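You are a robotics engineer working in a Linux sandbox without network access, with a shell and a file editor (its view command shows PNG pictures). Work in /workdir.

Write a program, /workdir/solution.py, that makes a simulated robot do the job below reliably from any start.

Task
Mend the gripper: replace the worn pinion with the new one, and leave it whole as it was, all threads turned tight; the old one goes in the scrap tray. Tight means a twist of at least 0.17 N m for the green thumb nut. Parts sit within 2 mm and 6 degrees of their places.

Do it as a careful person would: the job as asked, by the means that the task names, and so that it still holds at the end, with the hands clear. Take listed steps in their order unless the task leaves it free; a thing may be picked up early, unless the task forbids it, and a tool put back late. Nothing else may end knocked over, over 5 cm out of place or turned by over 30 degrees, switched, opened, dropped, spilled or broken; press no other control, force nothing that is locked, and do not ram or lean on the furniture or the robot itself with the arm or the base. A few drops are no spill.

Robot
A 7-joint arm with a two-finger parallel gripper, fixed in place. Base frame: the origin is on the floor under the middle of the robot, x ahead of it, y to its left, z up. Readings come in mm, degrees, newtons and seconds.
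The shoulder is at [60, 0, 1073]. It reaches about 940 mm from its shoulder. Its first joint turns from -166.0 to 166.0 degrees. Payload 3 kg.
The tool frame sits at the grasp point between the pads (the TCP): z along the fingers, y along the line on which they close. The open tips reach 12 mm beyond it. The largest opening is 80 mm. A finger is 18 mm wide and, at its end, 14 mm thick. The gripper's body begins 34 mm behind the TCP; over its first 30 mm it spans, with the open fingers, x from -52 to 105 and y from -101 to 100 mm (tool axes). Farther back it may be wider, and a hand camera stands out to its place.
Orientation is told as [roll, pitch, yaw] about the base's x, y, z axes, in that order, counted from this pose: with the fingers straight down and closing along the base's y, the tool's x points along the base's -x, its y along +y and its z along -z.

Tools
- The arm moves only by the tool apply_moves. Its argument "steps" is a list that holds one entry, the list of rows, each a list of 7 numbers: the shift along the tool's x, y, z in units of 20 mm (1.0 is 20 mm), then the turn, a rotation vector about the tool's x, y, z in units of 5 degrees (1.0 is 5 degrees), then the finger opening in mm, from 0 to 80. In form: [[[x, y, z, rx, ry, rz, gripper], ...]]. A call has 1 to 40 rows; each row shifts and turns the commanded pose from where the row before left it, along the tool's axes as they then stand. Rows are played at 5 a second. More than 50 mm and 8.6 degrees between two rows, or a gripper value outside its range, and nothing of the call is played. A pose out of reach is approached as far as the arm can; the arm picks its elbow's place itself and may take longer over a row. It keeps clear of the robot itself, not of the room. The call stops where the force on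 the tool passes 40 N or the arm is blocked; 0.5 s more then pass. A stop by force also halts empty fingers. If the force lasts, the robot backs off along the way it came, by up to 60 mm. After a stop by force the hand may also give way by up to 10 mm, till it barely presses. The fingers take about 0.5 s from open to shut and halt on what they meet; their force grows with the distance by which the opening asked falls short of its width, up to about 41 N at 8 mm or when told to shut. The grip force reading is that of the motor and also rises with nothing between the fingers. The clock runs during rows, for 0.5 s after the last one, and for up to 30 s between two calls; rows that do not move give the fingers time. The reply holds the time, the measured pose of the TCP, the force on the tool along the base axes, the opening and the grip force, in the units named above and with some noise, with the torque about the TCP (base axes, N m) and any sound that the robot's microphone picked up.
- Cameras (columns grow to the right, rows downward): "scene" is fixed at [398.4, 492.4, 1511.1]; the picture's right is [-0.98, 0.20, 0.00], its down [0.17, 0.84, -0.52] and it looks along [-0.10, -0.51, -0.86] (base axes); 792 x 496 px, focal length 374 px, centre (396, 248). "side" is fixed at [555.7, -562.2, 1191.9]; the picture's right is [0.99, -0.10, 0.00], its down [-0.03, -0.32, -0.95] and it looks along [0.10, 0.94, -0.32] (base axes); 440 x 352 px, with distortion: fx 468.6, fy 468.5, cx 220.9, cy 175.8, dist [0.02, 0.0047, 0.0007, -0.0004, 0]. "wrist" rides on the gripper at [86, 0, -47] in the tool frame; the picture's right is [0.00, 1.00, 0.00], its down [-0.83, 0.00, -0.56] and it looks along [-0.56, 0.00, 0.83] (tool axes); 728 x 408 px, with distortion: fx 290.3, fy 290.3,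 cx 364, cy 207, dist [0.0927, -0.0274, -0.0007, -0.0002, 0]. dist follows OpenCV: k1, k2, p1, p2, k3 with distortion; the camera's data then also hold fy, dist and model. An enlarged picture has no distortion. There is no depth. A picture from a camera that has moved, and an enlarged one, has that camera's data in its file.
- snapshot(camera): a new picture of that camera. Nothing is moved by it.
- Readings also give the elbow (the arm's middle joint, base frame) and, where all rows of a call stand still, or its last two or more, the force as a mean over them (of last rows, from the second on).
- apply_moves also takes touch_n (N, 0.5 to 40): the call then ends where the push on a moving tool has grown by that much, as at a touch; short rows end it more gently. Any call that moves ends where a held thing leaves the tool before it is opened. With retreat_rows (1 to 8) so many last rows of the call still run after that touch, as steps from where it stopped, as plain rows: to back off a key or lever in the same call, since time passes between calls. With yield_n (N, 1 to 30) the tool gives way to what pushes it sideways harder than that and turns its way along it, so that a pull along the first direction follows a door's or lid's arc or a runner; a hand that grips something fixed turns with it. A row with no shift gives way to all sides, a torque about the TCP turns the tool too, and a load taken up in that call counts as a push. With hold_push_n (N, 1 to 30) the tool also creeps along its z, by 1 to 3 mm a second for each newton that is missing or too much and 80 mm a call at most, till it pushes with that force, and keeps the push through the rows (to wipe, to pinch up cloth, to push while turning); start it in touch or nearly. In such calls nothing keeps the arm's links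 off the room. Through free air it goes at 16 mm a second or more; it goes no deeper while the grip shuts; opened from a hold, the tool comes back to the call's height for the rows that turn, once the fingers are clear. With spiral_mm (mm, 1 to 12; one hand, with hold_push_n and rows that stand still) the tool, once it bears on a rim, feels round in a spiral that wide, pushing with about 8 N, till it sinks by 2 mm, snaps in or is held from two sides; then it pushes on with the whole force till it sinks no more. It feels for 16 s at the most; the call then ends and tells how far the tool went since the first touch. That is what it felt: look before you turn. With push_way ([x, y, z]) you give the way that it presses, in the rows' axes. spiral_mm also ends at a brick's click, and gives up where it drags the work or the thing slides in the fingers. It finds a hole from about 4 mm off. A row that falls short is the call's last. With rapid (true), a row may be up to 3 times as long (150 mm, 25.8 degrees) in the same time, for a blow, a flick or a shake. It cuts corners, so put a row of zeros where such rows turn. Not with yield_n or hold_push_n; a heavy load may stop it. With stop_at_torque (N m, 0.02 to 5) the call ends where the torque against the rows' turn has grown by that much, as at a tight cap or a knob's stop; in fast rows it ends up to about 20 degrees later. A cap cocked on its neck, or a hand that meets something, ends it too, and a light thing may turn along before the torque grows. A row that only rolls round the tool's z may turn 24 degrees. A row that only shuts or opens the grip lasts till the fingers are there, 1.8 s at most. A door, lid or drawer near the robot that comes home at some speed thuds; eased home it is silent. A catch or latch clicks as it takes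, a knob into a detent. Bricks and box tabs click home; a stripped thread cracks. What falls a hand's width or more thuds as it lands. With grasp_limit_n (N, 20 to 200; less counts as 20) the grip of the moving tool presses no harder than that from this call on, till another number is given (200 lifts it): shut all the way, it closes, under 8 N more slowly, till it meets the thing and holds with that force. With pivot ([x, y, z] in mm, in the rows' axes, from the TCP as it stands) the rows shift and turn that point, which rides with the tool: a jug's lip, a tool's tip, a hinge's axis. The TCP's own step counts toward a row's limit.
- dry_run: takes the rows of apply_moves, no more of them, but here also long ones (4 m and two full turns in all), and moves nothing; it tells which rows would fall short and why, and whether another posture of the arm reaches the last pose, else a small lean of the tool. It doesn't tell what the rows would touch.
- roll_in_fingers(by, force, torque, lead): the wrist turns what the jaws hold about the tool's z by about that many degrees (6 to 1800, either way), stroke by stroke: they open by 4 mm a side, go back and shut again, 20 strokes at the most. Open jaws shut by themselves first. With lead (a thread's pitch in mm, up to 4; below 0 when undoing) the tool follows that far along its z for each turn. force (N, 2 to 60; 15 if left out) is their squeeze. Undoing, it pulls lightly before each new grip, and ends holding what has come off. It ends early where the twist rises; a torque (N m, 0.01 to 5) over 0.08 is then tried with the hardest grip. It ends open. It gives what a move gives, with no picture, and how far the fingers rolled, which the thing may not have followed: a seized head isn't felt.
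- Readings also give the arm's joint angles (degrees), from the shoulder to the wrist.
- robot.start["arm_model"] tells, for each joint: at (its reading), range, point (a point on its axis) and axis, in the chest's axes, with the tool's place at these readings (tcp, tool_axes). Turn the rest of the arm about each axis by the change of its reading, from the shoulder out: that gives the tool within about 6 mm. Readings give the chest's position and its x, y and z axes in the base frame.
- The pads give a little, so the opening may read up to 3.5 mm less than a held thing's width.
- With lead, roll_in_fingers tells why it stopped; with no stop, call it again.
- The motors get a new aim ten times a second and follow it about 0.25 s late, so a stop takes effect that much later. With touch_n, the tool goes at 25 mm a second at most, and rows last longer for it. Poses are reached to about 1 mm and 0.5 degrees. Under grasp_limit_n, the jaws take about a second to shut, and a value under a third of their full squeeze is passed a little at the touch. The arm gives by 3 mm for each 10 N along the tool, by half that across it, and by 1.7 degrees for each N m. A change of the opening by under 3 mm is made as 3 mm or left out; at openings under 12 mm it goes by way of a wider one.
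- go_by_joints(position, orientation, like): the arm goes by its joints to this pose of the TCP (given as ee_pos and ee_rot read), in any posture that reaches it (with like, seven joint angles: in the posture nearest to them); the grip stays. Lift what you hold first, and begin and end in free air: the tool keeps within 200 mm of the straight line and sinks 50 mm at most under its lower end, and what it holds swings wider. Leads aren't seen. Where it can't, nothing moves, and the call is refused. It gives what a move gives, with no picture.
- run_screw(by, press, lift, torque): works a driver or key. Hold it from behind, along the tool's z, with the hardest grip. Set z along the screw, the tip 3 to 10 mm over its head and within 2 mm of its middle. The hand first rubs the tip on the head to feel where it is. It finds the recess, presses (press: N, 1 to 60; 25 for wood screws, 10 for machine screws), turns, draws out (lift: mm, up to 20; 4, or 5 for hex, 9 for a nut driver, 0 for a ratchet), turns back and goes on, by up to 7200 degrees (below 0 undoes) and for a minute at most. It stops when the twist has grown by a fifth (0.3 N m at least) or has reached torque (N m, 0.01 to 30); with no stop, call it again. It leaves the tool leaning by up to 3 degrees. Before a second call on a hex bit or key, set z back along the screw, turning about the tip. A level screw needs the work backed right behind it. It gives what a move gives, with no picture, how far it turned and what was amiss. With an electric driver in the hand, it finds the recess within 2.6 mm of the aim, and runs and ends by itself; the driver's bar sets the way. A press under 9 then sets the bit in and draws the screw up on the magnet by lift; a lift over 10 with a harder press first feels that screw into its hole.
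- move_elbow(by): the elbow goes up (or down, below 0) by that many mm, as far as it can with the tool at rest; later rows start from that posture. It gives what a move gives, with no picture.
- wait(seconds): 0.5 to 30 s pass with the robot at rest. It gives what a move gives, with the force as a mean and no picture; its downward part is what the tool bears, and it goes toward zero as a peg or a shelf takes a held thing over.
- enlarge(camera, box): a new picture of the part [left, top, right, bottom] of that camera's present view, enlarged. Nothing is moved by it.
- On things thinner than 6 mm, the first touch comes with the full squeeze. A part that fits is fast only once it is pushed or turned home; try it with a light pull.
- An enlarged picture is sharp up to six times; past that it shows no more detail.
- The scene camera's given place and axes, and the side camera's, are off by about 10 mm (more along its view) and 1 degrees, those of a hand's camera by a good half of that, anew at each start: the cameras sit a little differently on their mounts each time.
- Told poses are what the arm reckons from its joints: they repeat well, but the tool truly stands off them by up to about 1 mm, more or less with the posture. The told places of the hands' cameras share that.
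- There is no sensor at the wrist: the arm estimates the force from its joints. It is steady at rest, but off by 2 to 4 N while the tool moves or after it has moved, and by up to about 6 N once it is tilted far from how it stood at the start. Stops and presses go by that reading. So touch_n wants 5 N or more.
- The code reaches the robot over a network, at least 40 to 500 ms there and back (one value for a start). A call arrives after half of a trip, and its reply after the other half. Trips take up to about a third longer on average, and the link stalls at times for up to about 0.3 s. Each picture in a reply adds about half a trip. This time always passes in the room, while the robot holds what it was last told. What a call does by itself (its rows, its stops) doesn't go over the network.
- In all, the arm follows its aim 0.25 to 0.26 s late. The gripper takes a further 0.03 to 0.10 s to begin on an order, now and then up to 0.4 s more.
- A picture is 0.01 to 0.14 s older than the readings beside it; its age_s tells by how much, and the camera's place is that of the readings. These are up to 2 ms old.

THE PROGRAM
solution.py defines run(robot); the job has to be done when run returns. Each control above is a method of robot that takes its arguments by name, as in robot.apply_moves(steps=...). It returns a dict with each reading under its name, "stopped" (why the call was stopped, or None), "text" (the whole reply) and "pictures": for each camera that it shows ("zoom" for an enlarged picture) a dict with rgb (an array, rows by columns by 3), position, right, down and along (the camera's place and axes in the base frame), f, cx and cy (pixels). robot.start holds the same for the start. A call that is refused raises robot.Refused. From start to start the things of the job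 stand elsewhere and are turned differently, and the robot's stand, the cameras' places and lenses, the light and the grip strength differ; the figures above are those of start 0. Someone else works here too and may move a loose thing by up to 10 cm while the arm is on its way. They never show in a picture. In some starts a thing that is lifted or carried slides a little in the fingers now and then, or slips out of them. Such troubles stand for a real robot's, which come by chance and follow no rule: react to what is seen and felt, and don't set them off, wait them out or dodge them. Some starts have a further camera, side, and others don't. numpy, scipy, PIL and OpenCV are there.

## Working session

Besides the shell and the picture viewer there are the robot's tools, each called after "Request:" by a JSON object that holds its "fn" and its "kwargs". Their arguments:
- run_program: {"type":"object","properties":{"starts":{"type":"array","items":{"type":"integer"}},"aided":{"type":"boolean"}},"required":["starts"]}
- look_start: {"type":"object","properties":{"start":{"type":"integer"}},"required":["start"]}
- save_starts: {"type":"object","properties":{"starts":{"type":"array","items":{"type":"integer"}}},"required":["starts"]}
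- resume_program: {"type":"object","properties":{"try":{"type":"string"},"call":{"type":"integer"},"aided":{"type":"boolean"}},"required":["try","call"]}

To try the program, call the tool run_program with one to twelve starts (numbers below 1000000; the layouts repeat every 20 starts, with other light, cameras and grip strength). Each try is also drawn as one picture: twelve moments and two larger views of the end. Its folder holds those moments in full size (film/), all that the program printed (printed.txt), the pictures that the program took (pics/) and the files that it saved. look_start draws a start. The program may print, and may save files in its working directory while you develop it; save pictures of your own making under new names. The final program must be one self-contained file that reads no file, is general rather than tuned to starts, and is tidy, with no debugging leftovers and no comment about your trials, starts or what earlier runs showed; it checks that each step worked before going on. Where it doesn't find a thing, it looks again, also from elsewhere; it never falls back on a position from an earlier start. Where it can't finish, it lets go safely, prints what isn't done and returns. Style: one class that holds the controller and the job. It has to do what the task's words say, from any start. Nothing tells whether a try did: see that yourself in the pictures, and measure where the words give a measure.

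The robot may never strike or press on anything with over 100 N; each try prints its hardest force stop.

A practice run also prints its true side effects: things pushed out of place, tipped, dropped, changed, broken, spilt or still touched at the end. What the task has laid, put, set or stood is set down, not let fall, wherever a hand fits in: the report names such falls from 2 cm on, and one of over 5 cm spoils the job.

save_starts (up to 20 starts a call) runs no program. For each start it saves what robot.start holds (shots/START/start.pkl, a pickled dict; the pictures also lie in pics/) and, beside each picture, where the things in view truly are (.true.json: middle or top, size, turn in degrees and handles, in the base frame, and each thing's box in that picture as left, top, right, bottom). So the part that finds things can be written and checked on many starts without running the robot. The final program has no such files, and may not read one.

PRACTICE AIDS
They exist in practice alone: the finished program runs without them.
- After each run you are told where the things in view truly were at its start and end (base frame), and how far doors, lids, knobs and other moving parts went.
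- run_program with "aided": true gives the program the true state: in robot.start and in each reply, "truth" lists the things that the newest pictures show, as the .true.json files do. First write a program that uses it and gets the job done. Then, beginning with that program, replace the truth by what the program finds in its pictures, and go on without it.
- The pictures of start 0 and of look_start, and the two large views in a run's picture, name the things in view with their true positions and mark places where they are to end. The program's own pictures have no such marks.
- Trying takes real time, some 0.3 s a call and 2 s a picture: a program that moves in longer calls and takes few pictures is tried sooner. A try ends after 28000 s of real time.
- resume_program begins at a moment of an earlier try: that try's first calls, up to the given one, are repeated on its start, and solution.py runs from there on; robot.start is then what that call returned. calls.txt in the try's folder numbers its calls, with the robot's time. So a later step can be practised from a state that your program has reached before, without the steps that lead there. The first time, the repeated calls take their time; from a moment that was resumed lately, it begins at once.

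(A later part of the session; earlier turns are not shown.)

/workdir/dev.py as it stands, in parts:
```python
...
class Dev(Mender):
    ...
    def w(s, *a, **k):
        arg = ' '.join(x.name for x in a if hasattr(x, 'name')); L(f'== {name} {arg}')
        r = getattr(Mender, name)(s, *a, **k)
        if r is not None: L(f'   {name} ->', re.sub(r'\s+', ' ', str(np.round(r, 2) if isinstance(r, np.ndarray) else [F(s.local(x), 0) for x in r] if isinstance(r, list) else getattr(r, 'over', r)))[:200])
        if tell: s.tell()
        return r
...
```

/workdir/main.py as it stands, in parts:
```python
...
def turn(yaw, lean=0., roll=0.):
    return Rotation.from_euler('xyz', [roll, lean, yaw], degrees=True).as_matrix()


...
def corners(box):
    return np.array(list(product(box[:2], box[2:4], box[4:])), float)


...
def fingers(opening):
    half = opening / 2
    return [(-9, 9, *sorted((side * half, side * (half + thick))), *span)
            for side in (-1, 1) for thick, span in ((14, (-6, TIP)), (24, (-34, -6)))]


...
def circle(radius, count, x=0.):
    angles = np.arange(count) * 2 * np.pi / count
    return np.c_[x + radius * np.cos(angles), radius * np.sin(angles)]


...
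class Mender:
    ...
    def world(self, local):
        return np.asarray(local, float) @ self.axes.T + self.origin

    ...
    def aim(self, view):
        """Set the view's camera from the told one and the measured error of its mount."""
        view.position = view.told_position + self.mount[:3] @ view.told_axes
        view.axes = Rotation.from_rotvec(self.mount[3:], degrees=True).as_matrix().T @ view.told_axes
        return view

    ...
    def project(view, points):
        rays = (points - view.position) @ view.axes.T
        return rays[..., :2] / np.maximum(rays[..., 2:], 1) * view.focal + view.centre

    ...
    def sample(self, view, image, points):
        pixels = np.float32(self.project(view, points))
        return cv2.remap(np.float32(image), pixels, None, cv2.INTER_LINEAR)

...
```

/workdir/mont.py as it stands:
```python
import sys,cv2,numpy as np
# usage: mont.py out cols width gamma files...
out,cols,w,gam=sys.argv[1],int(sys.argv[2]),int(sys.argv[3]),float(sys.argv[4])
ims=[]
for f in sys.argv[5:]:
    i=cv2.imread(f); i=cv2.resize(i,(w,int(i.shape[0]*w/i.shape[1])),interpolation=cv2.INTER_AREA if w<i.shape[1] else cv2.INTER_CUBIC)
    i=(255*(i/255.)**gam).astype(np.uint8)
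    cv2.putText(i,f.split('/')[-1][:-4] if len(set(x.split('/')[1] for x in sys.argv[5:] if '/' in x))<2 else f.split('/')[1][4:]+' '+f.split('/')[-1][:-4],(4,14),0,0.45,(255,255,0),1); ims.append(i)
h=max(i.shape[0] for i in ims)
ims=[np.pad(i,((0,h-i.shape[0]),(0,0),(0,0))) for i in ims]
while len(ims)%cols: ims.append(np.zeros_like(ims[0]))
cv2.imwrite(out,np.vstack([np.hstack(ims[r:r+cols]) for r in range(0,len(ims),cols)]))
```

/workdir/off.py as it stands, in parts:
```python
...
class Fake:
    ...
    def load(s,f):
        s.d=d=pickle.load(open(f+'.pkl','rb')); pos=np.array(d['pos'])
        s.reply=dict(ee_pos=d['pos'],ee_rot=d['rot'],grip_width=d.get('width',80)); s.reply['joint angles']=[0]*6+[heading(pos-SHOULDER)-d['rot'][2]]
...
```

View /workdir/v/a.png

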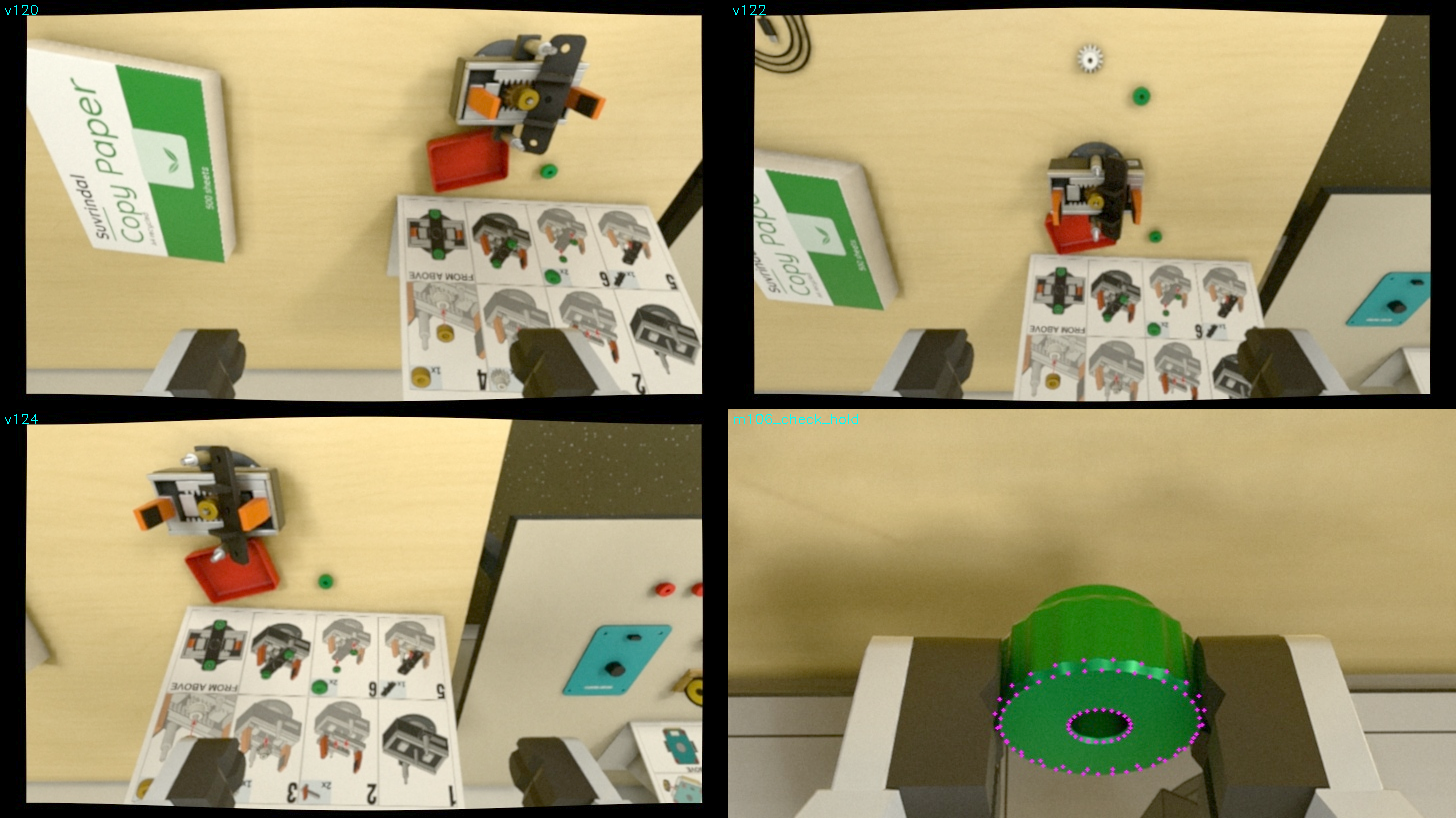

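```bash
cd /workdir; for s in 13 19 35 45; do echo "--- $s"; grep -B14 "^Traceback" runs/015_start$s/log.txt | cut -c1-330; grep TRUTH runs/015_start$s/log.txt | tail -1 | cut -c1-400; done
```

```text
--- 13
#106 270s feel<put_down [43.4 171.7 22.4] [0.2 0.3 66.9] F[0.3 1.0 0.7] Mz0.26 w22.4 g38 
#107 273s feel<put_down [43.9 171.7 15.0] [0.2 0.3 66.9] F[-0.4 0.5 1.5] Mz0.15 w22.4 g39 stopped in row 8: TOUCH
#108 274s grip<release [43.9 171.7 15.0] [0.2 0.3 66.9] F[-0.2 0.5 1.0] Mz0.15 w32.5 g0 
== remove bridge
#109 276s travel<reach_in [43.7 171.5 149.3] [0.2 0.3 66.9] F[-0.8 0.9 -0.1] Mz0.08 w32.5 g0 
#110 279s travel<reach_in [-0.1 0.3 150.0] [0.1 0.2 135.2] F[-1.5 1.9 1.6] Mz0.12 w32.5 g0 
#111 281s travel<reach_in [-0.1 0.3 140.6] [0.1 0.2 135.1] F[1.3 0.7 0.0] Mz0.14 w32.5 g0 
#112 282s feel<reach_in [0.1 0.1 116.1] [0.1 0.3 135.1] F[-0.5 0.2 1.5] Mz0.07 w32.5 g0 
#113 284s feel<reach_in [-0.1 0.0 109.6] [0.1 0.2 135.1] F[-0.5 0.9 0.5] Mz0.1 w32.5 g0 
#114 286s grip<take [0.1 0.1 110.6] [0.1 0.2 135.1] F[-0.4 0.9 1.0] Mz0.07 w20.5 g39 
#115 289s feel<lift_off [0.1 -0.2 136.4] [0.1 0.2 135.1] F[-0.4 2.0 -0.4] Mz-0.03 w20.5 g38 
== lay_aside 
#116 291s travel<put_down [0.6 -0.2 179.3] [0.1 0.2 135.1] F[0.5 1.3 -0.3] Mz0.11 w20.5 g39 
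#117 293s travel<put_down [-115.9 -132.7 178.9] [-0.2 0.0 138.0] F[-0.3 1.5 -0.2] Mz0.16 w0.0 g30 heard: thud stopped in row 6: the held thing left the tool; the commanded pose is now the measured one
Traceback (most recent call last):
--- 19
#211 look look_down<inspect
   match inspect v211 at[-99.17 -100.27 9.00] d[0.36 -0.17 0.00] yaw 71.9 score 0.38 col 1.00 err[0.2 -0.1 0.7] tilt0
== grasp_pose collar
   grasp_pose -> [634.19 294.07 733.7 0. 0. 57.12]
#212 387s travel<pick [-99.2 -101.3 97.3] [0.1 -0.1 57.4] F[2.4 1.0 0.3] Mz0.05 w32.8 g0 
#213 388s travel<pick [-98.9 -100.3 43.6] [0.1 0.0 57.3] F[1.0 1.7 -0.4] Mz0.02 w32.8 g0 
#214 390s feel<pick [-99.2 -100.5 21.1] [0.1 0.0 57.3] F[1.1 1.5 0.3] Mz0.11 w32.8 g0 
#215 391s feel<pick [-99.4 -100.7 13.9] [0.1 0.0 57.3] F[1.5 1.7 0.0] Mz0.08 w32.8 g0 
#216 look pick<fit
   match pick v216 at[-98.57 -100.43 9.00] d[0.60 -0.15 0.00] yaw 71.9 score 0.38 col 0.97 err[0.8 -0.2 0.7] tilt0
#217 392s grip<take [-99.4 -100.7 13.9] [0.1 0.0 57.3] F[1.5 1.6 0.0] Mz0.08 w19.2 g41 
== thread_on 
#218 394s travel<thread_on [-99.8 -100.2 152.3] [0.2 0.0 57.3] F[1.8 0.9 0.7] Mz0.02 w19.2 g40 
#219 396s travel<thread_on [-41.0 -42.5 152.5] [0.0 0.0 102.6] F[1.4 0.5 -1.0] Mz0.02 w0.0 g31 heard: thud stopped in row 6: the held thing left the tool; the commanded pose is now the measured one
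Traceback (most recent call last):
--- 35
   match check_hold v106 at[124.28 108.47 42.03] d[0.03 0.50 0.53] yaw -173.8 score 0.38 col 1.00 err[0.1 0.6 0.7] tilt0
#107 238s feel<put_down [124.6 107.9 24.7] [0.0 0.1 41.6] F[0.4 -0.4 -0.8] Mz0.16 w22.6 g37 
#108 240s feel<put_down [124.6 108.2 17.6] [0.0 0.1 41.6] F[-0.3 -0.3 -0.3] Mz0.04 w22.6 g38 stopped in row 9: TOUCH
#109 241s grip<release [124.5 108.3 17.5] [0.0 0.1 41.6] F[-0.6 -0.3 -0.9] Mz0.03 w32.5 g0 
== remove bridge
#110 243s travel<reach_in [123.8 108.4 149.3] [0.0 0.1 41.6] F[0.9 1.0 -1.3] Mz0.05 w32.5 g0 
#111 246s travel<reach_in [-0.1 -0.2 148.8] [-0.2 -0.1 135.1] F[0.7 0.5 -0.6] Mz0.01 w32.5 g0 
#112 247s travel<reach_in [0.0 -0.3 139.6] [-0.2 -0.1 135.0] F[0.4 0.3 -0.7] Mz0.06 w32.5 g0 
#113 249s feel<reach_in [0.2 -0.2 115.2] [-0.2 -0.1 135.0] F[0.3 -0.3 0.6] Mz0.18 w32.5 g0 
#114 250s feel<reach_in [0.0 -0.3 109.7] [-0.2 -0.1 135.0] F[-0.2 1.0 -1.3] Mz0.1 w32.5 g0 
#115 251s grip<take [-0.1 -0.2 109.4] [-0.2 -0.1 135.0] F[-0.6 0.9 -1.2] Mz0.18 w20.8 g38 
#116 254s feel<lift_off [0.2 -0.5 135.6] [-0.2 -0.1 135.0] F[1.1 0.3 -2.8] Mz0.03 w20.8 g38 
== lay_aside 
#117 255s travel<put_down [-0.1 -0.1 177.0] [-0.2 -0.1 135.0] F[0.2 0.9 -1.3] Mz0.0 w0.0 g30 stopped in row 3: the held thing left the tool; the commanded pose is now the measured one
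Traceback (most recent call last):
--- 45
   match inspect v219 at[-131.86 -3.74 13.00] d[-0.03 -0.36 0.00] yaw -166.2 score 0.53 col 1.00 err[-0.3 0.7 1.0] tilt0
== grasp_pose near nut
   grasp_pose -> [506.32 304.26 735. 0. 0. 44.28]
#220 457s travel<pick [-115.0 -51.2 117.7] [0.1 -0.2 -25.6] F[-0.4 -0.3 -0.8] Mz0.09 w49.6 g0 
#221 460s travel<pick [-131.4 -3.5 117.6] [-0.1 0.0 44.4] F[0.7 -1.5 -0.6] Mz-0.12 w36.7 g0 
#222 461s travel<pick [-131.3 -3.8 44.3] [-0.1 0.0 44.3] F[1.8 -1.4 -0.5] Mz-0.2 w36.7 g0 
#223 463s feel<pick [-131.1 -3.9 21.9] [-0.1 0.0 44.3] F[0.0 -1.2 -0.3] Mz0.0 w36.7 g0 
#224 465s feel<pick [-131.5 -3.9 14.4] [-0.1 0.1 44.3] F[-0.8 -1.9 0.3] Mz-0.1 w36.7 g0 
#225 look pick<screw_on
   match pick v225 at[-130.69 -3.72 13.00] d[1.17 0.02 0.00] yaw -166.2 score 0.43 col 1.00 err[0.9 0.7 1.0] tilt0
#226 466s grip<take [-131.5 -3.9 14.5] [-0.1 0.1 44.3] F[-0.7 -1.9 0.3] Mz-0.1 w22.4 g41 
== thread_on 
#227 468s travel<thread_on [-131.1 -3.8 138.0] [-0.1 0.1 44.3] F[0.8 -1.7 -1.3] Mz-0.08 w22.4 g41 
#228 471s travel<thread_on [-89.9 -1.8 137.6] [0.1 0.1 133.3] F[-0.1 -2.1 -0.2] Mz-0.15 w0.0 g32 heard: thud stopped in row 12: the held thing left the tool; the commanded pose is now the measured one
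Traceback (most recent call last):
```

```bash
cd /workdir; for s in 0 34; do echo "--- $s"; awk '/== fit bridge/,0' runs/015_start$s/log.txt | cut -c1-230 | head -60; done; ls runs/015_start34/m*
```

```text
--- 0
== fit bridge
== pick bridge
== locate bridge
#203 400s travel<look_down [-86.6 210.3 184.5] [0.1 -0.1 138.3] F[0.2 0.4 1.0] Mz-0.08 w49.9 g0 
#204 look look_down<inspect
   match inspect v204 at[-83.12 172.08 40.00] d[0.10 -0.30 0.00] yaw 3.1 score 0.54 col 0.83 err[0.4 -1.1 0.1] tilt0 yawerr 0.1
== grasp_pose bridge
   grasp_pose -> [559.04 391.54 760.1 0. 0. 138.12]
#205 403s travel<pick [-83.3 172.4 65.5] [0.1 -0.1 138.2] F[-0.4 -1.5 0.3] Mz0.07 w35.0 g0 
#206 404s feel<pick [-82.5 172.3 48.1] [0.0 -0.1 138.1] F[0.4 -1.4 0.6] Mz0.16 w35.0 g0 
#207 406s feel<pick [-82.8 172.9 39.8] [0.1 -0.1 138.1] F[1.2 -1.2 0.8] Mz0.1 w35.0 g0 
#208 look pick<fit
   match pick v208 at[-83.49 172.41 40.00] d[-0.38 0.33 0.00] yaw 3.1 score 0.22 col 0.56 err[0.0 -0.7 0.1] tilt0 yawerr 0.1
#209 408s grip<take [-82.9 172.8 39.8] [0.1 -0.1 138.1] F[1.2 -1.2 0.8] Mz0.11 w20.7 g41 
== thread_on 
#210 410s travel<thread_on [-83.4 172.9 177.8] [-0.2 -0.1 138.1] F[0.8 -0.2 0.0] Mz0.05 w20.7 g41 
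#211 411s travel<thread_on [-0.9 1.2 178.2] [-0.2 0.2 135.1] F[0.7 -1.6 0.2] Mz0.03 w20.7 g41 
#212 412s travel<thread_on [-0.7 1.3 175.6] [-0.2 0.1 135.1] F[1.1 -1.5 0.8] Mz0.09 w20.7 g41 
#213 look check_hold<thread_on
   match check_hold v213 at[-2.66 0.22 177.36] d[-2.53 -0.01 3.85] yaw -0.2 score 0.23 col 0.50 err[-2.3 -1.8 2.5] tilt0 yawerr -0.2
#214 415s thread_on<fit [2.3 1.1 143.6] [-0.2 0.1 135.1] F[0.5 -2.0 0.9] Mz0.05 w20.7 g41 
#215 416s feel<thread_on [2.4 1.0 134.8] [-0.3 0.2 135.1] F[1.0 -1.7 0.2] Mz0.1 w20.7 g41 
#216 418s feel<thread_on [2.1 1.0 127.3] [0.0 0.2 135.1] F[0.0 -1.5 2.8] Mz0.12 w20.7 g40 stopped in row 8: TOUCH
#217 420s thread_on<fit [2.1 1.3 142.3] [0.0 0.2 135.1] F[-0.6 -2.0 0.2] Mz0.04 w20.7 g42 
#218 look check_hold<thread_on
   match check_hold v218 at[2.13 -0.29 142.01] d[1.78 0.00 -0.21] yaw -1.8 score 0.20 col 0.45 err[0.3 -1.7 0.1] tilt0 yawerr -1.7
#219 422s thread_on<fit [0.3 1.3 145.2] [0.0 0.2 137.0] F[0.1 -1.4 -1.1] Mz0.08 w20.7 g41 
#220 423s feel<thread_on [0.5 1.4 136.1] [0.0 0.2 137.0] F[0.6 -1.8 0.0] Mz0.19 w20.7 g41 
#221 426s feel<thread_on [0.6 1.3 127.4] [0.0 0.2 137.0] F[-0.3 -1.8 0.9] Mz0.16 w20.7 g41 stopped in row 10: TOUCH
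#222 427s thread_on<fit [0.7 1.4 144.2] [0.0 0.2 137.0] F[0.0 -1.0 -1.3] Mz0.03 w20.7 g41 
#223 look check_hold<thread_on
   match check_hold v223 at[0.92 0.17 143.85] d[0.03 0.00 2.00] yaw 3.0 score 0.20 col 0.59 err[-0.2 -1.9 -0.0] tilt0 yawerr 1.0
#224 429s thread_on<fit [0.6 1.3 144.1] [0.0 0.2 134.1] F[0.3 -1.1 -0.2] Mz0.07 w20.7 g42 
#225 430s feel<thread_on [0.9 1.6 135.8] [0.0 0.2 134.1] F[-0.2 -1.1 0.0] Mz0.05 w20.7 g41 
#226 433s feel<thread_on [0.6 1.5 127.1] [0.2 0.1 134.1] F[-1.6 -1.0 2.0] Mz0.1 w20.7 g41 stopped in row 9: TOUCH
#227 434s thread_on<fit [0.6 1.3 144.8] [-0.2 -0.2 134.1] F[0.6 -1.9 -0.9] Mz0.04 w20.7 g41 
#228 look check_hold<thread_on
   match check_hold v228 at[0.48 0.12 144.40] d[0.00 0.00 2.00] yaw 0.1 score 0.19 col 0.58 err[0.1 -1.1 0.5] tilt0 yawerr 1.1
#229 436s thread_on<fit [0.6 1.3 144.7] [-0.2 -0.2 134.1] F[0.6 -1.9 -0.9] Mz0.03 w20.7 g41 
#230 437s feel<thread_on [0.7 1.1 136.3] [-0.2 -0.2 134.1] F[1.0 -1.6 -0.2] Mz0.14 w20.7 g41 
#231 440s feel<thread_on [0.7 1.1 127.0] [0.3 -0.1 134.1] F[0.3 -1.4 1.4] Mz0.1 w20.7 g41 stopped in row 10: TOUCH
#232 442s thread_on<fit [0.4 1.4 145.1] [-0.1 0.0 134.1] F[1.6 -1.3 -0.8] Mz-0.01 w20.7 g41 
   thread_on -> False
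Traceback (most recent call last):
  File "solution.py", line 1062, in run
    try: m.mend(); print('END', end=' ')
         ~~~~~~^^
  File "solution.py", line 978, in mend
    self.fit(self.bridge)
    ~~~~~~~~^^^^^^^^^^^^^
  File "solution.py", line 1051, in w
    r = getattr(Mender, name)(s, *a, **k)
  File "solution.py", line 922, in fit
    raise RuntimeError(f'the {part.name} does not go on')
RuntimeError: the bridge does not go on

--- 34
== fit bridge
== pick bridge
== locate bridge
#200 381s travel<look_down [-116.5 -111.1 183.3] [-0.1 -0.2 136.6] F[-0.7 1.3 -0.3] Mz-0.06 w49.7 g0 
#201 look look_down<inspect
   match inspect v201 at[-114.53 -149.12 40.00] d[0.96 -0.50 0.00] yaw 1.8 score 0.50 col 0.90 err[1.0 0.1 0.6] tilt0 yawerr -0.1
== grasp_pose bridge
   grasp_pose -> [657.65 178.82 760.6 0. 0. 136.88]
#202 383s travel<pick [-115.1 -148.7 65.2] [0.1 0.2 137.1] F[-1.3 -0.3 -0.1] Mz0.0 w34.6 g0 
#203 385s feel<pick [-115.1 -149.1 47.7] [0.1 0.2 137.0] F[0.1 0.6 0.2] Mz0.15 w34.6 g0 
#204 386s feel<pick [-114.2 -149.2 39.1] [0.1 0.2 137.1] F[-0.8 0.2 -0.1] Mz-0.03 w34.6 g0 
#205 look pick<fit
   match pick v205 at[-114.66 -148.06 40.00] d[-0.13 1.06 0.00] yaw 1.8 score 0.21 col 0.53 err[0.9 1.2 0.6] tilt0 yawerr -0.1
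#206 388s grip<take [-114.3 -149.2 39.2] [0.0 0.2 137.0] F[-0.8 0.2 -0.2] Mz-0.03 w20.5 g42 
== thread_on 
#207 389s travel<thread_on [-114.8 -148.5 176.3] [0.1 0.2 137.0] F[-0.5 -0.8 -0.9] Mz-0.06 w20.5 g43 
#208 391s travel<thread_on [-0.2 0.5 176.3] [-0.1 0.1 135.3] F[-0.7 -1.1 -1.3] Mz-0.11 w20.5 g42 
#209 392s travel<thread_on [-0.5 0.3 173.2] [-0.1 0.1 135.3] F[-1.1 -0.6 -1.3] Mz0.0 w20.5 g42 
#210 look check_hold<thread_on
   match check_hold v210 at[-0.06 0.12 173.98] d[-0.31 -0.00 1.75] yaw -1.5 score 0.24 col 0.46 err[0.8 -0.4 0.6] tilt0 yawerr -1.5
#211 394s thread_on<fit [-0.4 0.1 144.0] [-0.1 0.1 136.7] F[-1.2 -0.7 -0.7] Mz0.01 w20.5 g42 
#212 395s feel<thread_on [0.0 0.5 134.9] [-0.1 0.1 136.6] F[-0.8 -0.1 -0.2] Mz0.03 w20.5 g42 
#213 398s feel<thread_on [0.1 0.2 126.3] [-0.4 0.1 136.6] F[-0.3 -0.8 0.6] Mz0.13 w20.5 g42 stopped in row 9: TOUCH
#214 400s thread_on<fit [0.0 0.4 144.1] [0.1 0.2 136.6] F[-0.6 0.3 -1.1] Mz-0.09 w20.5 g42 
#215 look check_hold<thread_on
   match check_hold v215 at[2.29 -0.24 146.37] d[1.75 0.05 3.75] yaw 1.3 score 0.24 col 0.42 err[2.4 -0.1 3.0] tilt0 yawerr 0.3
#216 401s thread_on<fit [-1.9 -0.1 142.7] [0.1 0.2 135.6] F[0.3 0.2 -1.4] Mz-0.03 w20.5 g42 
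#217 402s feel<thread_on [-1.6 0.3 133.2] [0.1 0.2 135.6] F[-0.1 -1.0 -0.2] Mz0.11 w20.5 g42 
#218 405s feel<thread_on [-1.1 -0.3 121.0] [0.1 0.2 135.6] F[1.4 0.4 -0.5] Mz-0.01 w20.5 g42 stopped in row 10: TOUCH
#219 407s thread_on<fit [-1.6 -0.1 143.7] [0.1 0.2 135.6] F[-0.6 0.0 -1.6] Mz-0.12 w20.5 g42 
#220 look check_hold<thread_on
   match check_hold v220 at[0.28 -0.51 145.99] d[-0.12 -0.00 1.91] yaw 0.7 score 0.24 col 0.39 err[1.8 -0.4 2.6] tilt0 yawerr 0.8
#221 408s thread_on<fit [-1.6 0.0 143.4] [0.1 0.2 135.1] F[-1.0 0.1 -1.9] Mz-0.04 w20.5 g42 
#222 409s feel<thread_on [-1.7 0.3 134.7] [0.1 0.2 135.1] F[-0.2 0.0 -1.2] Mz0.17 w20.5 g42 
#223 414s feel<thread_on [-1.1 -0.2 109.8] [0.0 0.2 135.1] F[-1.1 0.2 0.3] Mz-0.09 w20.5 g42 stopped in row 20: TOUCH
#224 416s thread_on<fit [-1.8 0.4 143.0] [0.1 0.2 135.1] F[-0.6 0.3 -0.9] Mz-0.01 w20.5 g42 
#225 look check_hold<thread_on
   match check_hold v225 at[0.36 -0.10 144.69] d[-0.09 0.00 1.91] yaw 0.3 score 0.23 col 0.42 err[1.9 0.0 2.3] tilt0 yawerr 0.4
#226 418s thread_on<fit [-1.8 0.4 142.8] [0.1 0.2 135.1] F[-0.6 0.5 -0.9] Mz-0.02 w20.5 g42 
#227 419s feel<thread_on [-1.4 0.4 133.8] [0.1 0.2 135.1] F[-0.8 -0.5 0.2] Mz0.08 w20.5 g42 
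#228 424s feel<thread_on [-0.9 0.0 109.5] [0.0 0.2 135.1] F[-1.1 0.1 1.5] Mz0.15 w20.5 g42 stopped in row 20: TOUCH
#229 426s thread_on<fit [-2.2 0.4 142.6] [0.1 0.2 135.1] F[-1.6 0.2 -0.2] Mz0.0 w20.5 g42 
   thread_on -> False
Traceback (most recent call last):
  File "solution.py", line 1062, in run
    try: m.mend(); print('END', end=' ')
         ~~~~~~^^
  File "solution.py", line 978, in mend
    self.fit(self.bridge)
    ~~~~~~~~^^^^^^^^^^^^^
  File "solution.py", line 1051, in w
    r = getattr(Mender, name)(s, *a, **k)
  File "solution.py", line 922, in fit
    raise RuntimeError(f'the {part.name} does not go on')
RuntimeError: the bridge does not go on

runs/015_start34/m034_jaw_places.jpg
runs/015_start34/m068_check_hold.jpg
runs/015_start34/m105_check_hold.jpg
runs/015_start34/m119_check_hold.jpg
runs/015_start34/m133_check_hold.jpg
runs/015_start34/m149_check_hold.jpg
runs/015_start34/m157_jaw_places.jpg
runs/015_start34/m160_inspect.jpg
runs/015_start34/m165_pick.jpg
runs/015_start34/m169_check_hold.jpg
runs/015_start34/m176_look_at_seat.jpg
runs/015_start34/m178_jaw_places.jpg
runs/015_start34/m181_inspect.jpg
runs/015_start34/m186_pick.jpg
runs/015_start34/m191_check_hold.jpg
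runs/015_start34/m199_look_at_seat.jpg
runs/015_start34/m201_inspect.jpg
runs/015_start34/m205_pick.jpg
runs/015_start34/m210_check_hold.jpg
runs/015_start34/m215_check_hold.jpg
runs/015_start34/m220_check_hold.jpg
runs/015_start34/m225_check_hold.jpg
runs/015_start34/map032.png
```

```bash
cd /workdir; python mont.py v/a.png 2 728 0.5 runs/015_start34/v201.jpg runs/015_start34/m201_inspect.jpg runs/015_start34/v205.jpg runs/015_start34/m205_pick.jpg runs/015_start34/v220.jpg runs/015_start34/m220_check_hold.jpg
```

```text
(no output)
```

View /workdir/v/a.png

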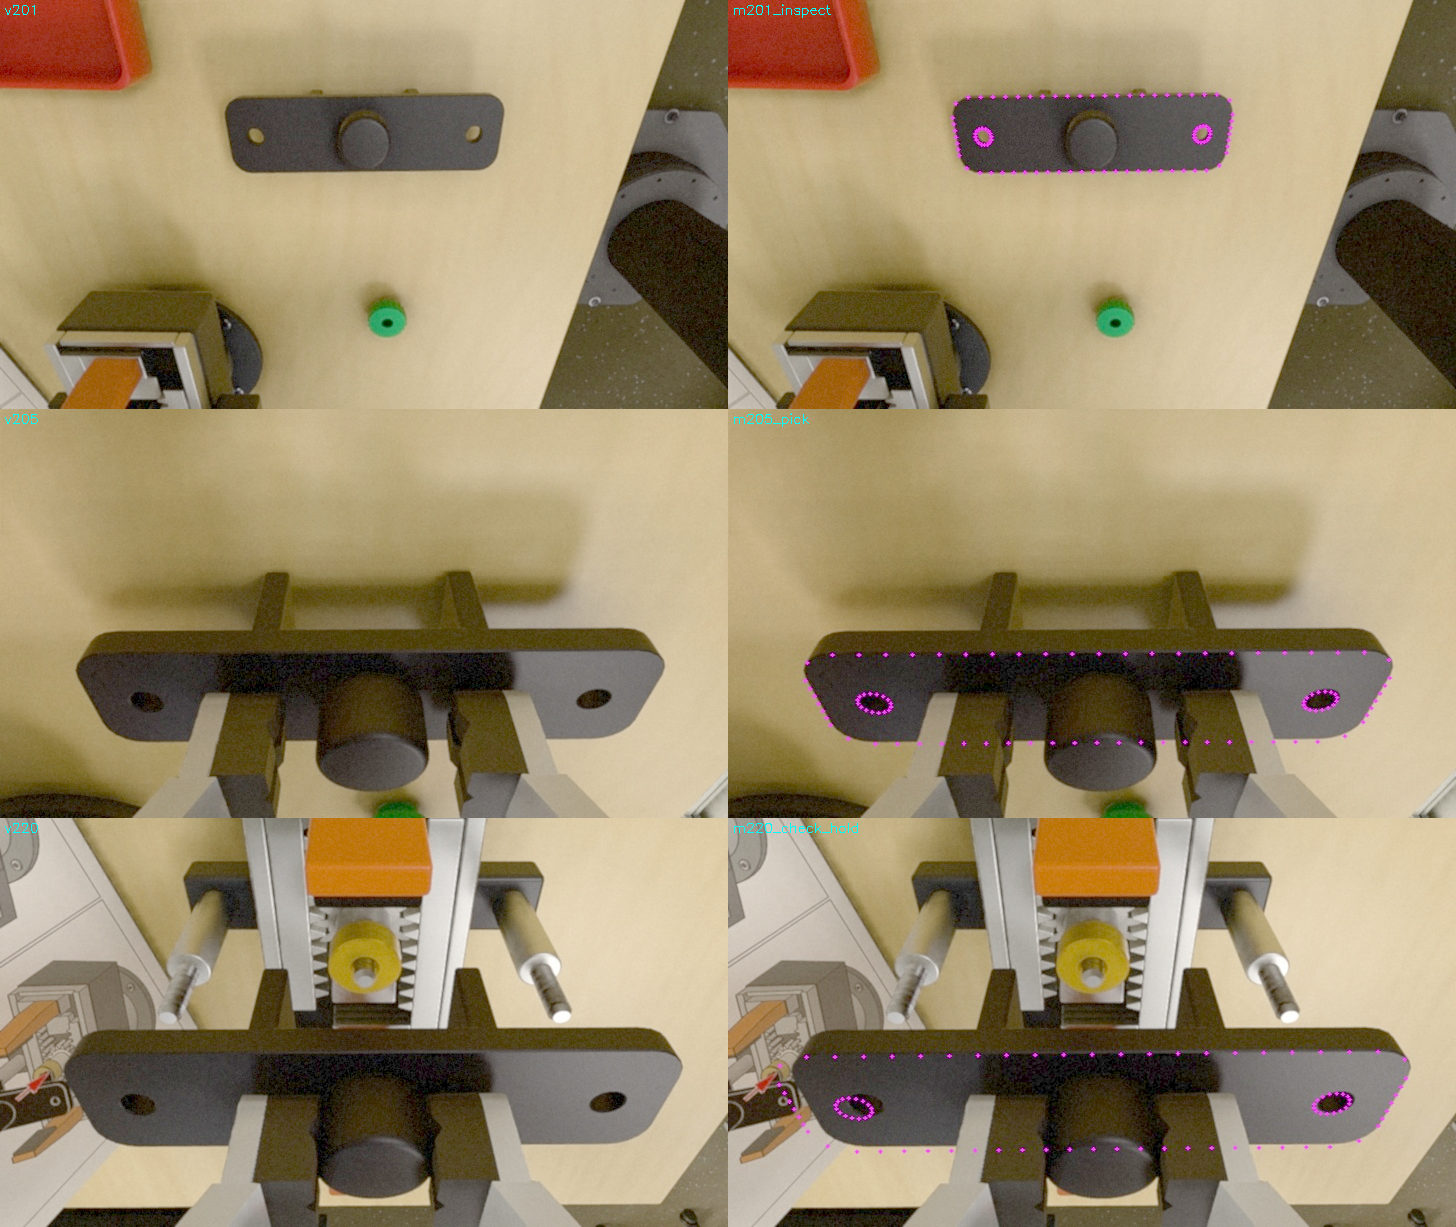

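```bash
cd /workdir; ls runs/015_start2/m*; python mont.py v/a.png 2 728 0.6 $(ls runs/015_start2/m*_pick.jpg | sed 's#/m\([0-9]*\)_pick#/v\1#') runs/015_start34/v191.jpg
```

```text
runs/015_start2/m036_jaw_places.jpg
runs/015_start2/m070_check_hold.jpg
runs/015_start2/m108_check_hold.jpg
runs/015_start2/m121_check_hold.jpg
runs/015_start2/m135_check_hold.jpg
runs/015_start2/m151_check_hold.jpg
runs/015_start2/m159_jaw_places.jpg
runs/015_start2/m162_inspect.jpg
runs/015_start2/m167_pick.jpg
runs/015_start2/m172_check_hold.jpg
runs/015_start2/m179_look_at_seat.jpg
runs/015_start2/m181_jaw_places.jpg
runs/015_start2/m184_inspect.jpg
runs/015_start2/m190_pick.jpg
runs/015_start2/m195_check_hold.jpg
runs/015_start2/m202_look_at_seat.jpg
runs/015_start2/m204_inspect.jpg
runs/015_start2/m208_pick.jpg
runs/015_start2/m213_check_hold.jpg
runs/015_start2/m220_look_at_seat.jpg
runs/015_start2/m223_inspect.jpg
runs/015_start2/m228_pick.jpg
runs/015_start2/m232_check_hold.jpg
runs/015_start2/m290_look_at_seat.jpg
runs/015_start2/m293_inspect.jpg
runs/015_start2/m298_pick.jpg
runs/015_start2/m302_check_hold.jpg
runs/015_start2/m353_look_at_seat.jpg
runs/015_start2/m355_jaw_places.jpg
runs/015_start2/map034.png
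```

View /workdir/v/a.png

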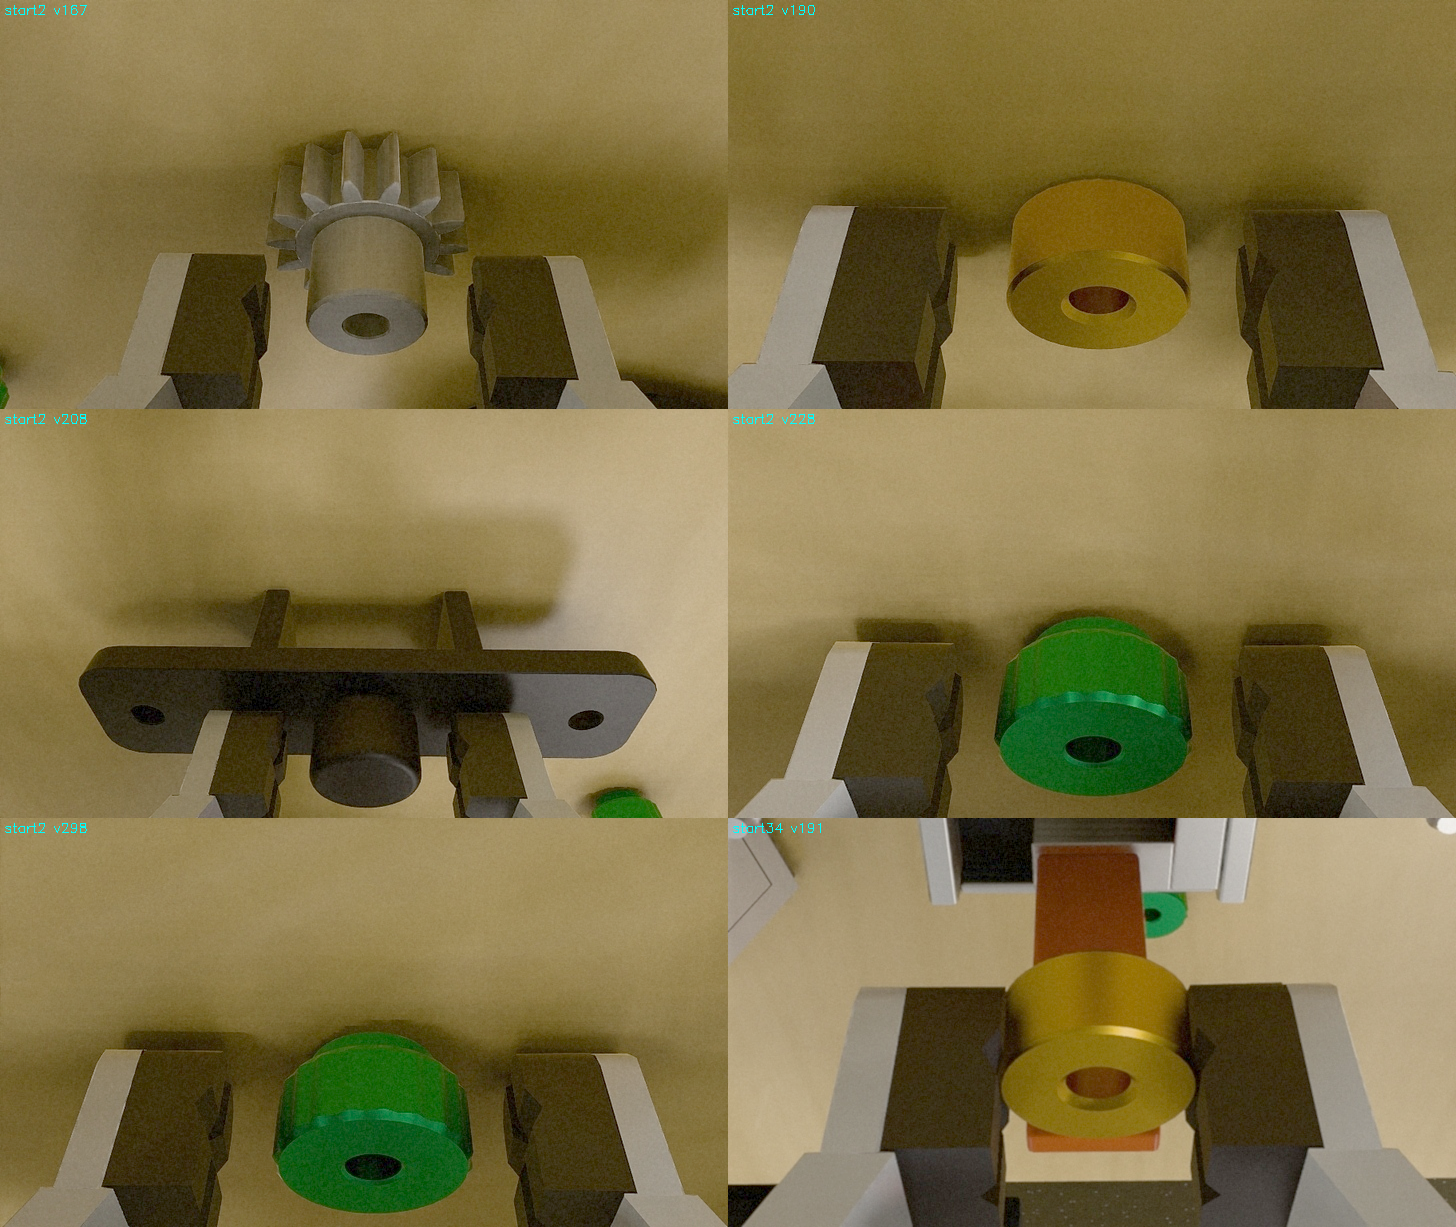

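```bash
cd /workdir; cat > off2.py <<'EOF'
import pickle,numpy as np,cv2,glob,importlib,sys
import main
from main import *
def metas(run):
    out={}
    with open(f'{run}/views.pkl','rb') as f:
        while True:
            try: d=pickle.load(f); out[d['n']]=d
            except EOFError: return out
class FakeRobot:
    def __init__(s):
        s.start=pickle.load(open('shots/0/start.pkl','rb'))
def mender(d,cls=None):
    m=(cls or main.Mender)(FakeRobot()); m.origin=d['origin'].copy(); m.yaw=d['yaw']; m.axes=turn(m.yaw); m.mount=d['mount'].copy(); m.table_colour=d['table']; return m
def view(m,run,d):
    v=Record(**d); v.rgb=cv2.imread(f"{run}/v{d['n']:03d}.jpg")[...,::-1].copy(); v.held=None; v.heldname=d['held']; return m.aim(v)
def true_part(v,word,near=None):
    c=[t for t in v.truth if 'centre' in t and word in t['name']]
    return c[0] if near is None else min(c,key=lambda t:np.linalg.norm(t['centre']-near))
def draw(m,v,pts,scale=2,gam=.5,col=(255,0,255),im=None):
    if im is None: im=cv2.resize((255*(v.rgb[...,::-1]/255.)**gam).astype(np.uint8),None,fx=scale,fy=scale,interpolation=cv2.INTER_CUBIC)
    for q in m.project(v,pts): cv2.circle(im,np.int32(((q+.5)*scale-.5)*4).tolist(),4,col,-1,cv2.LINE_AA,2)
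    return im
EOF
ls shots | head -3; cat > t2.py <<'EOF'
from off2 import *
run='runs/015_start2'; M=metas(run); d=M[208]; m=mender(d); v=view(m,run,d)
for t in v.truth:
    if 'centre' in t: print({k:t[k] for k in t if k not in('box',)})
EOF
python t2.py; grep -A1 "#204 look\|#208 look\|#228 look\|#190 look\|#167 look" runs/015_start2/log.txt
```

```text
0
1
10
{'name': 'gripper jaw', 'centre': [563.0, -251.0, 811.0], 'size': [94.0, 38.0, 66.0], 'yaw': -90.0, 'tilt': 0, 'foot_top_z': [778.0, 844.0]}
{'name': 'gripper jaw', 'centre': [547.0, -229.0, 811.0], 'size': [94.0, 38.0, 66.0], 'yaw': 90.0, 'tilt': 0, 'foot_top_z': [778.0, 844.0]}
{'name': 'pinion', 'centre': [555.0, -240.0, 789.0], 'size': [31.0, 32.0, 22.0], 'yaw': -90.0, 'tilt': 0, 'foot_top_z': [778.0, 800.0]}
{'name': 'gripper bridge', 'centre': [534.0, -420.0, 740.0], 'size': [32.0, 120.0, 39.0], 'yaw': -91.0, 'tilt': 0, 'foot_top_z': [720.0, 759.0]}
{'name': 'green thumb nut', 'centre': [438.0, -325.0, 726.0], 'size': [24.0, 24.0, 13.0], 'yaw': -122.0, 'tilt': 0, 'foot_top_z': [720.0, 733.0]}
{'name': 'green thumb nut', 'centre': [710.0, -244.0, 726.0], 'size': [24.0, 24.0, 13.0], 'yaw': 144.0, 'tilt': 0, 'foot_top_z': [720.0, 733.0]}
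{'name': 'worn pinion', 'centre': [432.0, -200.0, 735.0], 'size': [31.0, 32.0, 22.0], 'yaw': 152.0, 'tilt': 0, 'foot_top_z': [724.0, 746.0]}
{'name': 'scrap tray', 'centre': [435.0, -198.0, 734.0], 'size': [110.0, 80.0, 28.0], 'yaw': 36.0, 'tilt': 0, 'foot_top_z': [720.0, 748.0]}
{'name': 'USB cable connector', 'centre': [365.0, -631.0, 723.0], 'size': [25.0, 12.0, 6.0], 'yaw': 0.0, 'tilt': 0, 'foot_top_z': [720.0, 726.0]}
{'name': 'USB cable connector', 'centre': [306.0, -582.0, 723.0], 'size': [25.0, 12.0, 6.0], 'yaw': 180.0, 'tilt': 0, 'foot_top_z': [720.0, 726.0]}
{'name': 'USB cable', 'centre': [360.0, -640.0, 722.0], 'corners': [[388.0, -685.0, 722.0], [401.0, -609.0, 722.0], [318.0, -582.0, 723.0], [319.0, -674.0, 722.0]], 'top_z': 723.0}
{'name': 'ream of paper', 'centre': [670.0, -730.0, 746.0], 'size': [300.0, 212.0, 52.0], 'yaw': 170.0, 'tilt': 0, 'foot_top_z': [720.0, 772.0]}
{'name': 'gripper leaflet', 'centre': [875.0, -261.0, 853.0], 'size': [420.0, 193.0, 265.0], 'yaw': -98.0, 'tilt': 0, 'foot_top_z': [720.0, 985.0]}
#167 look pick<fit
   match pick v167 at[92.03 -90.02 22.00] d[-0.63 1.53 0.00] yaw 18.8 score 0.30 col 0.70 err[-1.0 1.4 0.2] tilt0 yawerr -0.2
--
#190 look pick<fit
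   match pick v190 at[28.70 137.79 9.00] d[0.22 -2.41 0.00] yaw -80.7 score 0.24 col 0.97 err[-0.3 -1.8 0.7] tilt0
--
#204 look look_down<inspect
   match inspect v204 at[-21.07 -180.25 40.00] d[-0.56 -0.47 0.00] yaw -1.2 score 0.62 col 1.00 err[-1.1 0.2 0.2] tilt0 yawerr -0.2
--
#208 look pick<fit
   match pick v208 at[-20.79 -180.00 40.00] d[0.28 0.25 0.00] yaw -1.2 score 0.25 col 0.50 err[-0.8 0.4 0.2] tilt0 yawerr -0.2
--
#228 look pick<screw_on
   match pick v228 at[-114.78 -84.47 13.00] d[2.03 0.47 0.00] yaw -96.7 score 0.36 col 1.00 err[1.2 1.0 0.7] tilt0
```

```bash
cd /workdir; cat > geo.py <<'EOF'
from off2 import *
from scipy.optimize import minimize
def prism(line,top,bottom): return np.vstack([np.c_[line,np.full(len(line),z)] for z in (top,bottom)])
def rim(m,view,solids,place,axes,spacing=2.5):
    eye=(view.position-place)@axes
    cover=np.zeros(view.rgb.shape[:2],np.uint8); samples=[]
    for s in solids:
        px=np.float32(m.project(view,s@axes.T+place)); idx=cv2.convexHull(px,returnPoints=False)[:,0]
        cv2.fillConvexPoly(cover,np.int32(np.rint(px[idx])),1)
        for a,b in zip(s[idx],s[np.roll(idx,-1)]):
            n=int(np.linalg.norm(b-a)/spacing)+1
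            inward=np.cross(a-eye,b-a); inward/=np.linalg.norm(inward)
            samples+= [np.r_[a+(b-a)*(k+.5)/n,inward] for k in range(n)]
    for box in fingers(view.opening):
        cv2.fillConvexPoly(cover,cv2.convexHull(np.int32(m.project(view,corners(box+np.tile([-1,1],3))@view.tool.T+view.tcp))),1)
    S=np.array(samples); out=(S[:,:3]-S[:,3:])@axes.T+place
    return S[m.sample(view,1-cover,out[None])[0]>.9]
def offsets(m,view,S,place,axes,reach):
    t=np.linspace(-reach,reach,21)
    P=(S[:,None,:3]+t[None,:,None]*S[:,None,3:])@axes.T+place
    im=cv2.GaussianBlur(np.float32(view.rgb)**.8,(0,0),.8)
    prof=m.sample(view,im,P); g=np.linalg.norm(np.diff(prof,axis=1),axis=-1); w=g**4
    tm=(t[1:]+t[:-1])/2
    return (w*tm).sum(1)/(w.sum(1)+1e-9), g.max(1)
def rounded(l,w,r):
    a=np.radians(np.linspace(0,90,6))
    return np.vstack([np.c_[sx*(l-r)+r*np.cos(a+k*np.pi/2),sy*(w-r)+r*np.sin(a+k*np.pi/2)] for k,(sx,sy) in enumerate([(1,1),(-1,1),(-1,-1),(1,-1)])])
EOF
cat > t2.py <<'EOF'
from geo import *
import re
def bridge(g):
    L,W,R,zt,zb,x0,x1,rw,H,br=g
    return [prism(rounded(L,W,R),zt,zb),prism(circle(br,24),-.5,zt),corners((x0,x1,-rw,rw,-H,zb)),corners((-x1,-x0,-rw,rw,-H,zb))]
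g0=np.array([60,16,8,-14,-20,22,28,16,39.3,10.5])
obs=[]
for s in (0,2,6,15,16,28,34):
    run=f'runs/015_start{s}'; M=metas(run); log=open(run+'/log.txt').read(); log=log[log.index('== fit bridge'):]
    a=re.search(r'match inspect v(\d+) at\[(.*?)\].*?yaw (\S+)',log); b=re.search(r'match pick v(\d+)',log)
    m=mender(M[int(a[1])]); p=m.world([float(x) for x in a[2].split()]); 
    obs.append((m,[view(m,run,M[int(k)]) for k in (a[1],b[1])],p,float(a[3])+m.yaw))
g=g0.copy(); poses=[np.r_[p[:2],y,0,0] for m,vs,p,y in obs]
def pts(m,v,g,pose,k,idx=None):
    place=np.r_[pose[:2]+(k==1)*pose[3:5],m.origin[2]+g[8]]; return place,turn(pose[2])
for it,reach in enumerate([3,2.5,2,1.5,1,1,.8]):
    data=[]
    for (m,vs,_,_),pose in zip(obs,poses):
        for k,v in enumerate(vs):
            place,axes=pts(m,v,g,pose,k); S=rim(m,v,bridge(g),place,axes); o,st=offsets(m,v,S,place,axes,reach)
            keep=st>2.5; data.append(m.project(v,(S[keep,:3]+o[keep,None]*S[keep,3:])@axes.T+place))
    def err(x):
        g=x[:10]; out=[]; j=0
        for i,(m,vs,_,_) in enumerate(obs):
            pose=x[10+5*i:15+5*i]
            for k,v in enumerate(vs):
                place,axes=pts(m,v,g,pose,k); q=data[j]; j+=1; dist=np.full(len(q),1e9)
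                for s in bridge(g):
                    px=m.project(v,s@axes.T+place); h=px[cv2.convexHull(np.float32(px),returnPoints=False)[:,0]]; e=np.roll(h,-1,0)-h; n=np.c_[e[:,1],-e[:,0]]/np.linalg.norm(e,axis=1)[:,None]
                    dist=np.minimum(dist,(q@n.T-(h*n).sum(1)).max(1))
                out.append(dist*((place-v.position)@v.axes[2])/v.focal)
            out.append(pose[3:]*2)
        return np.concatenate(out)
    r=least_squares(err,np.r_[g,np.ravel(poses)],loss='soft_l1',f_scale=.2,max_nfev=8); g=r.x[:10]; poses=r.x[10:].reshape(-1,5)
    print(np.round(g,2),np.median(abs(r.fun)).round(3))
print(np.round(poses[:,3:],2))
m,vs,_,_=obs[1]; place,axes=pts(m,vs[1],g,poses[1],1)
cv2.imwrite('v/a.png',draw(m,vs[1],rim(m,vs[1],bridge(g),place,axes,1)[:,:3]@axes.T+place))
EOF
time python t2.py
```

```text
[ 59.94  15.74   7.62 -13.97 -19.81  21.51  26.96  14.58  39.74  10.68] 0.088
[ 59.85  15.72   7.33 -13.91 -19.86  20.42  24.94  14.46  39.75  10.68] 0.072
[ 59.86  15.71   7.3  -13.9  -19.86  19.81  24.77  14.67  39.72  10.7 ] 0.067
[ 59.86  15.71   7.29 -13.89 -19.84  19.7   24.74  14.71  39.71  10.71] 0.062
[ 59.87  15.74   7.37 -13.87 -19.81  19.6   24.82  14.56  39.67  10.73] 0.058
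[ 59.87  15.74   7.37 -13.87 -19.81  19.56  24.83  14.56  39.67  10.73] 0.056
[ 59.85  15.79   7.54 -13.88 -19.7   19.52  24.97  14.08  39.73  10.72] 0.05
[[-0.34 -0.43]
 [-0.08 -0.2 ]
 [ 0.39  0.32]
 [-0.01  0.06]
 [-0.08 -0.41]
 [ 0.04  0.06]
 [-0.49  0.04]]
real	0m37.662s
user	0m39.593s
sys	0m0.599s
```

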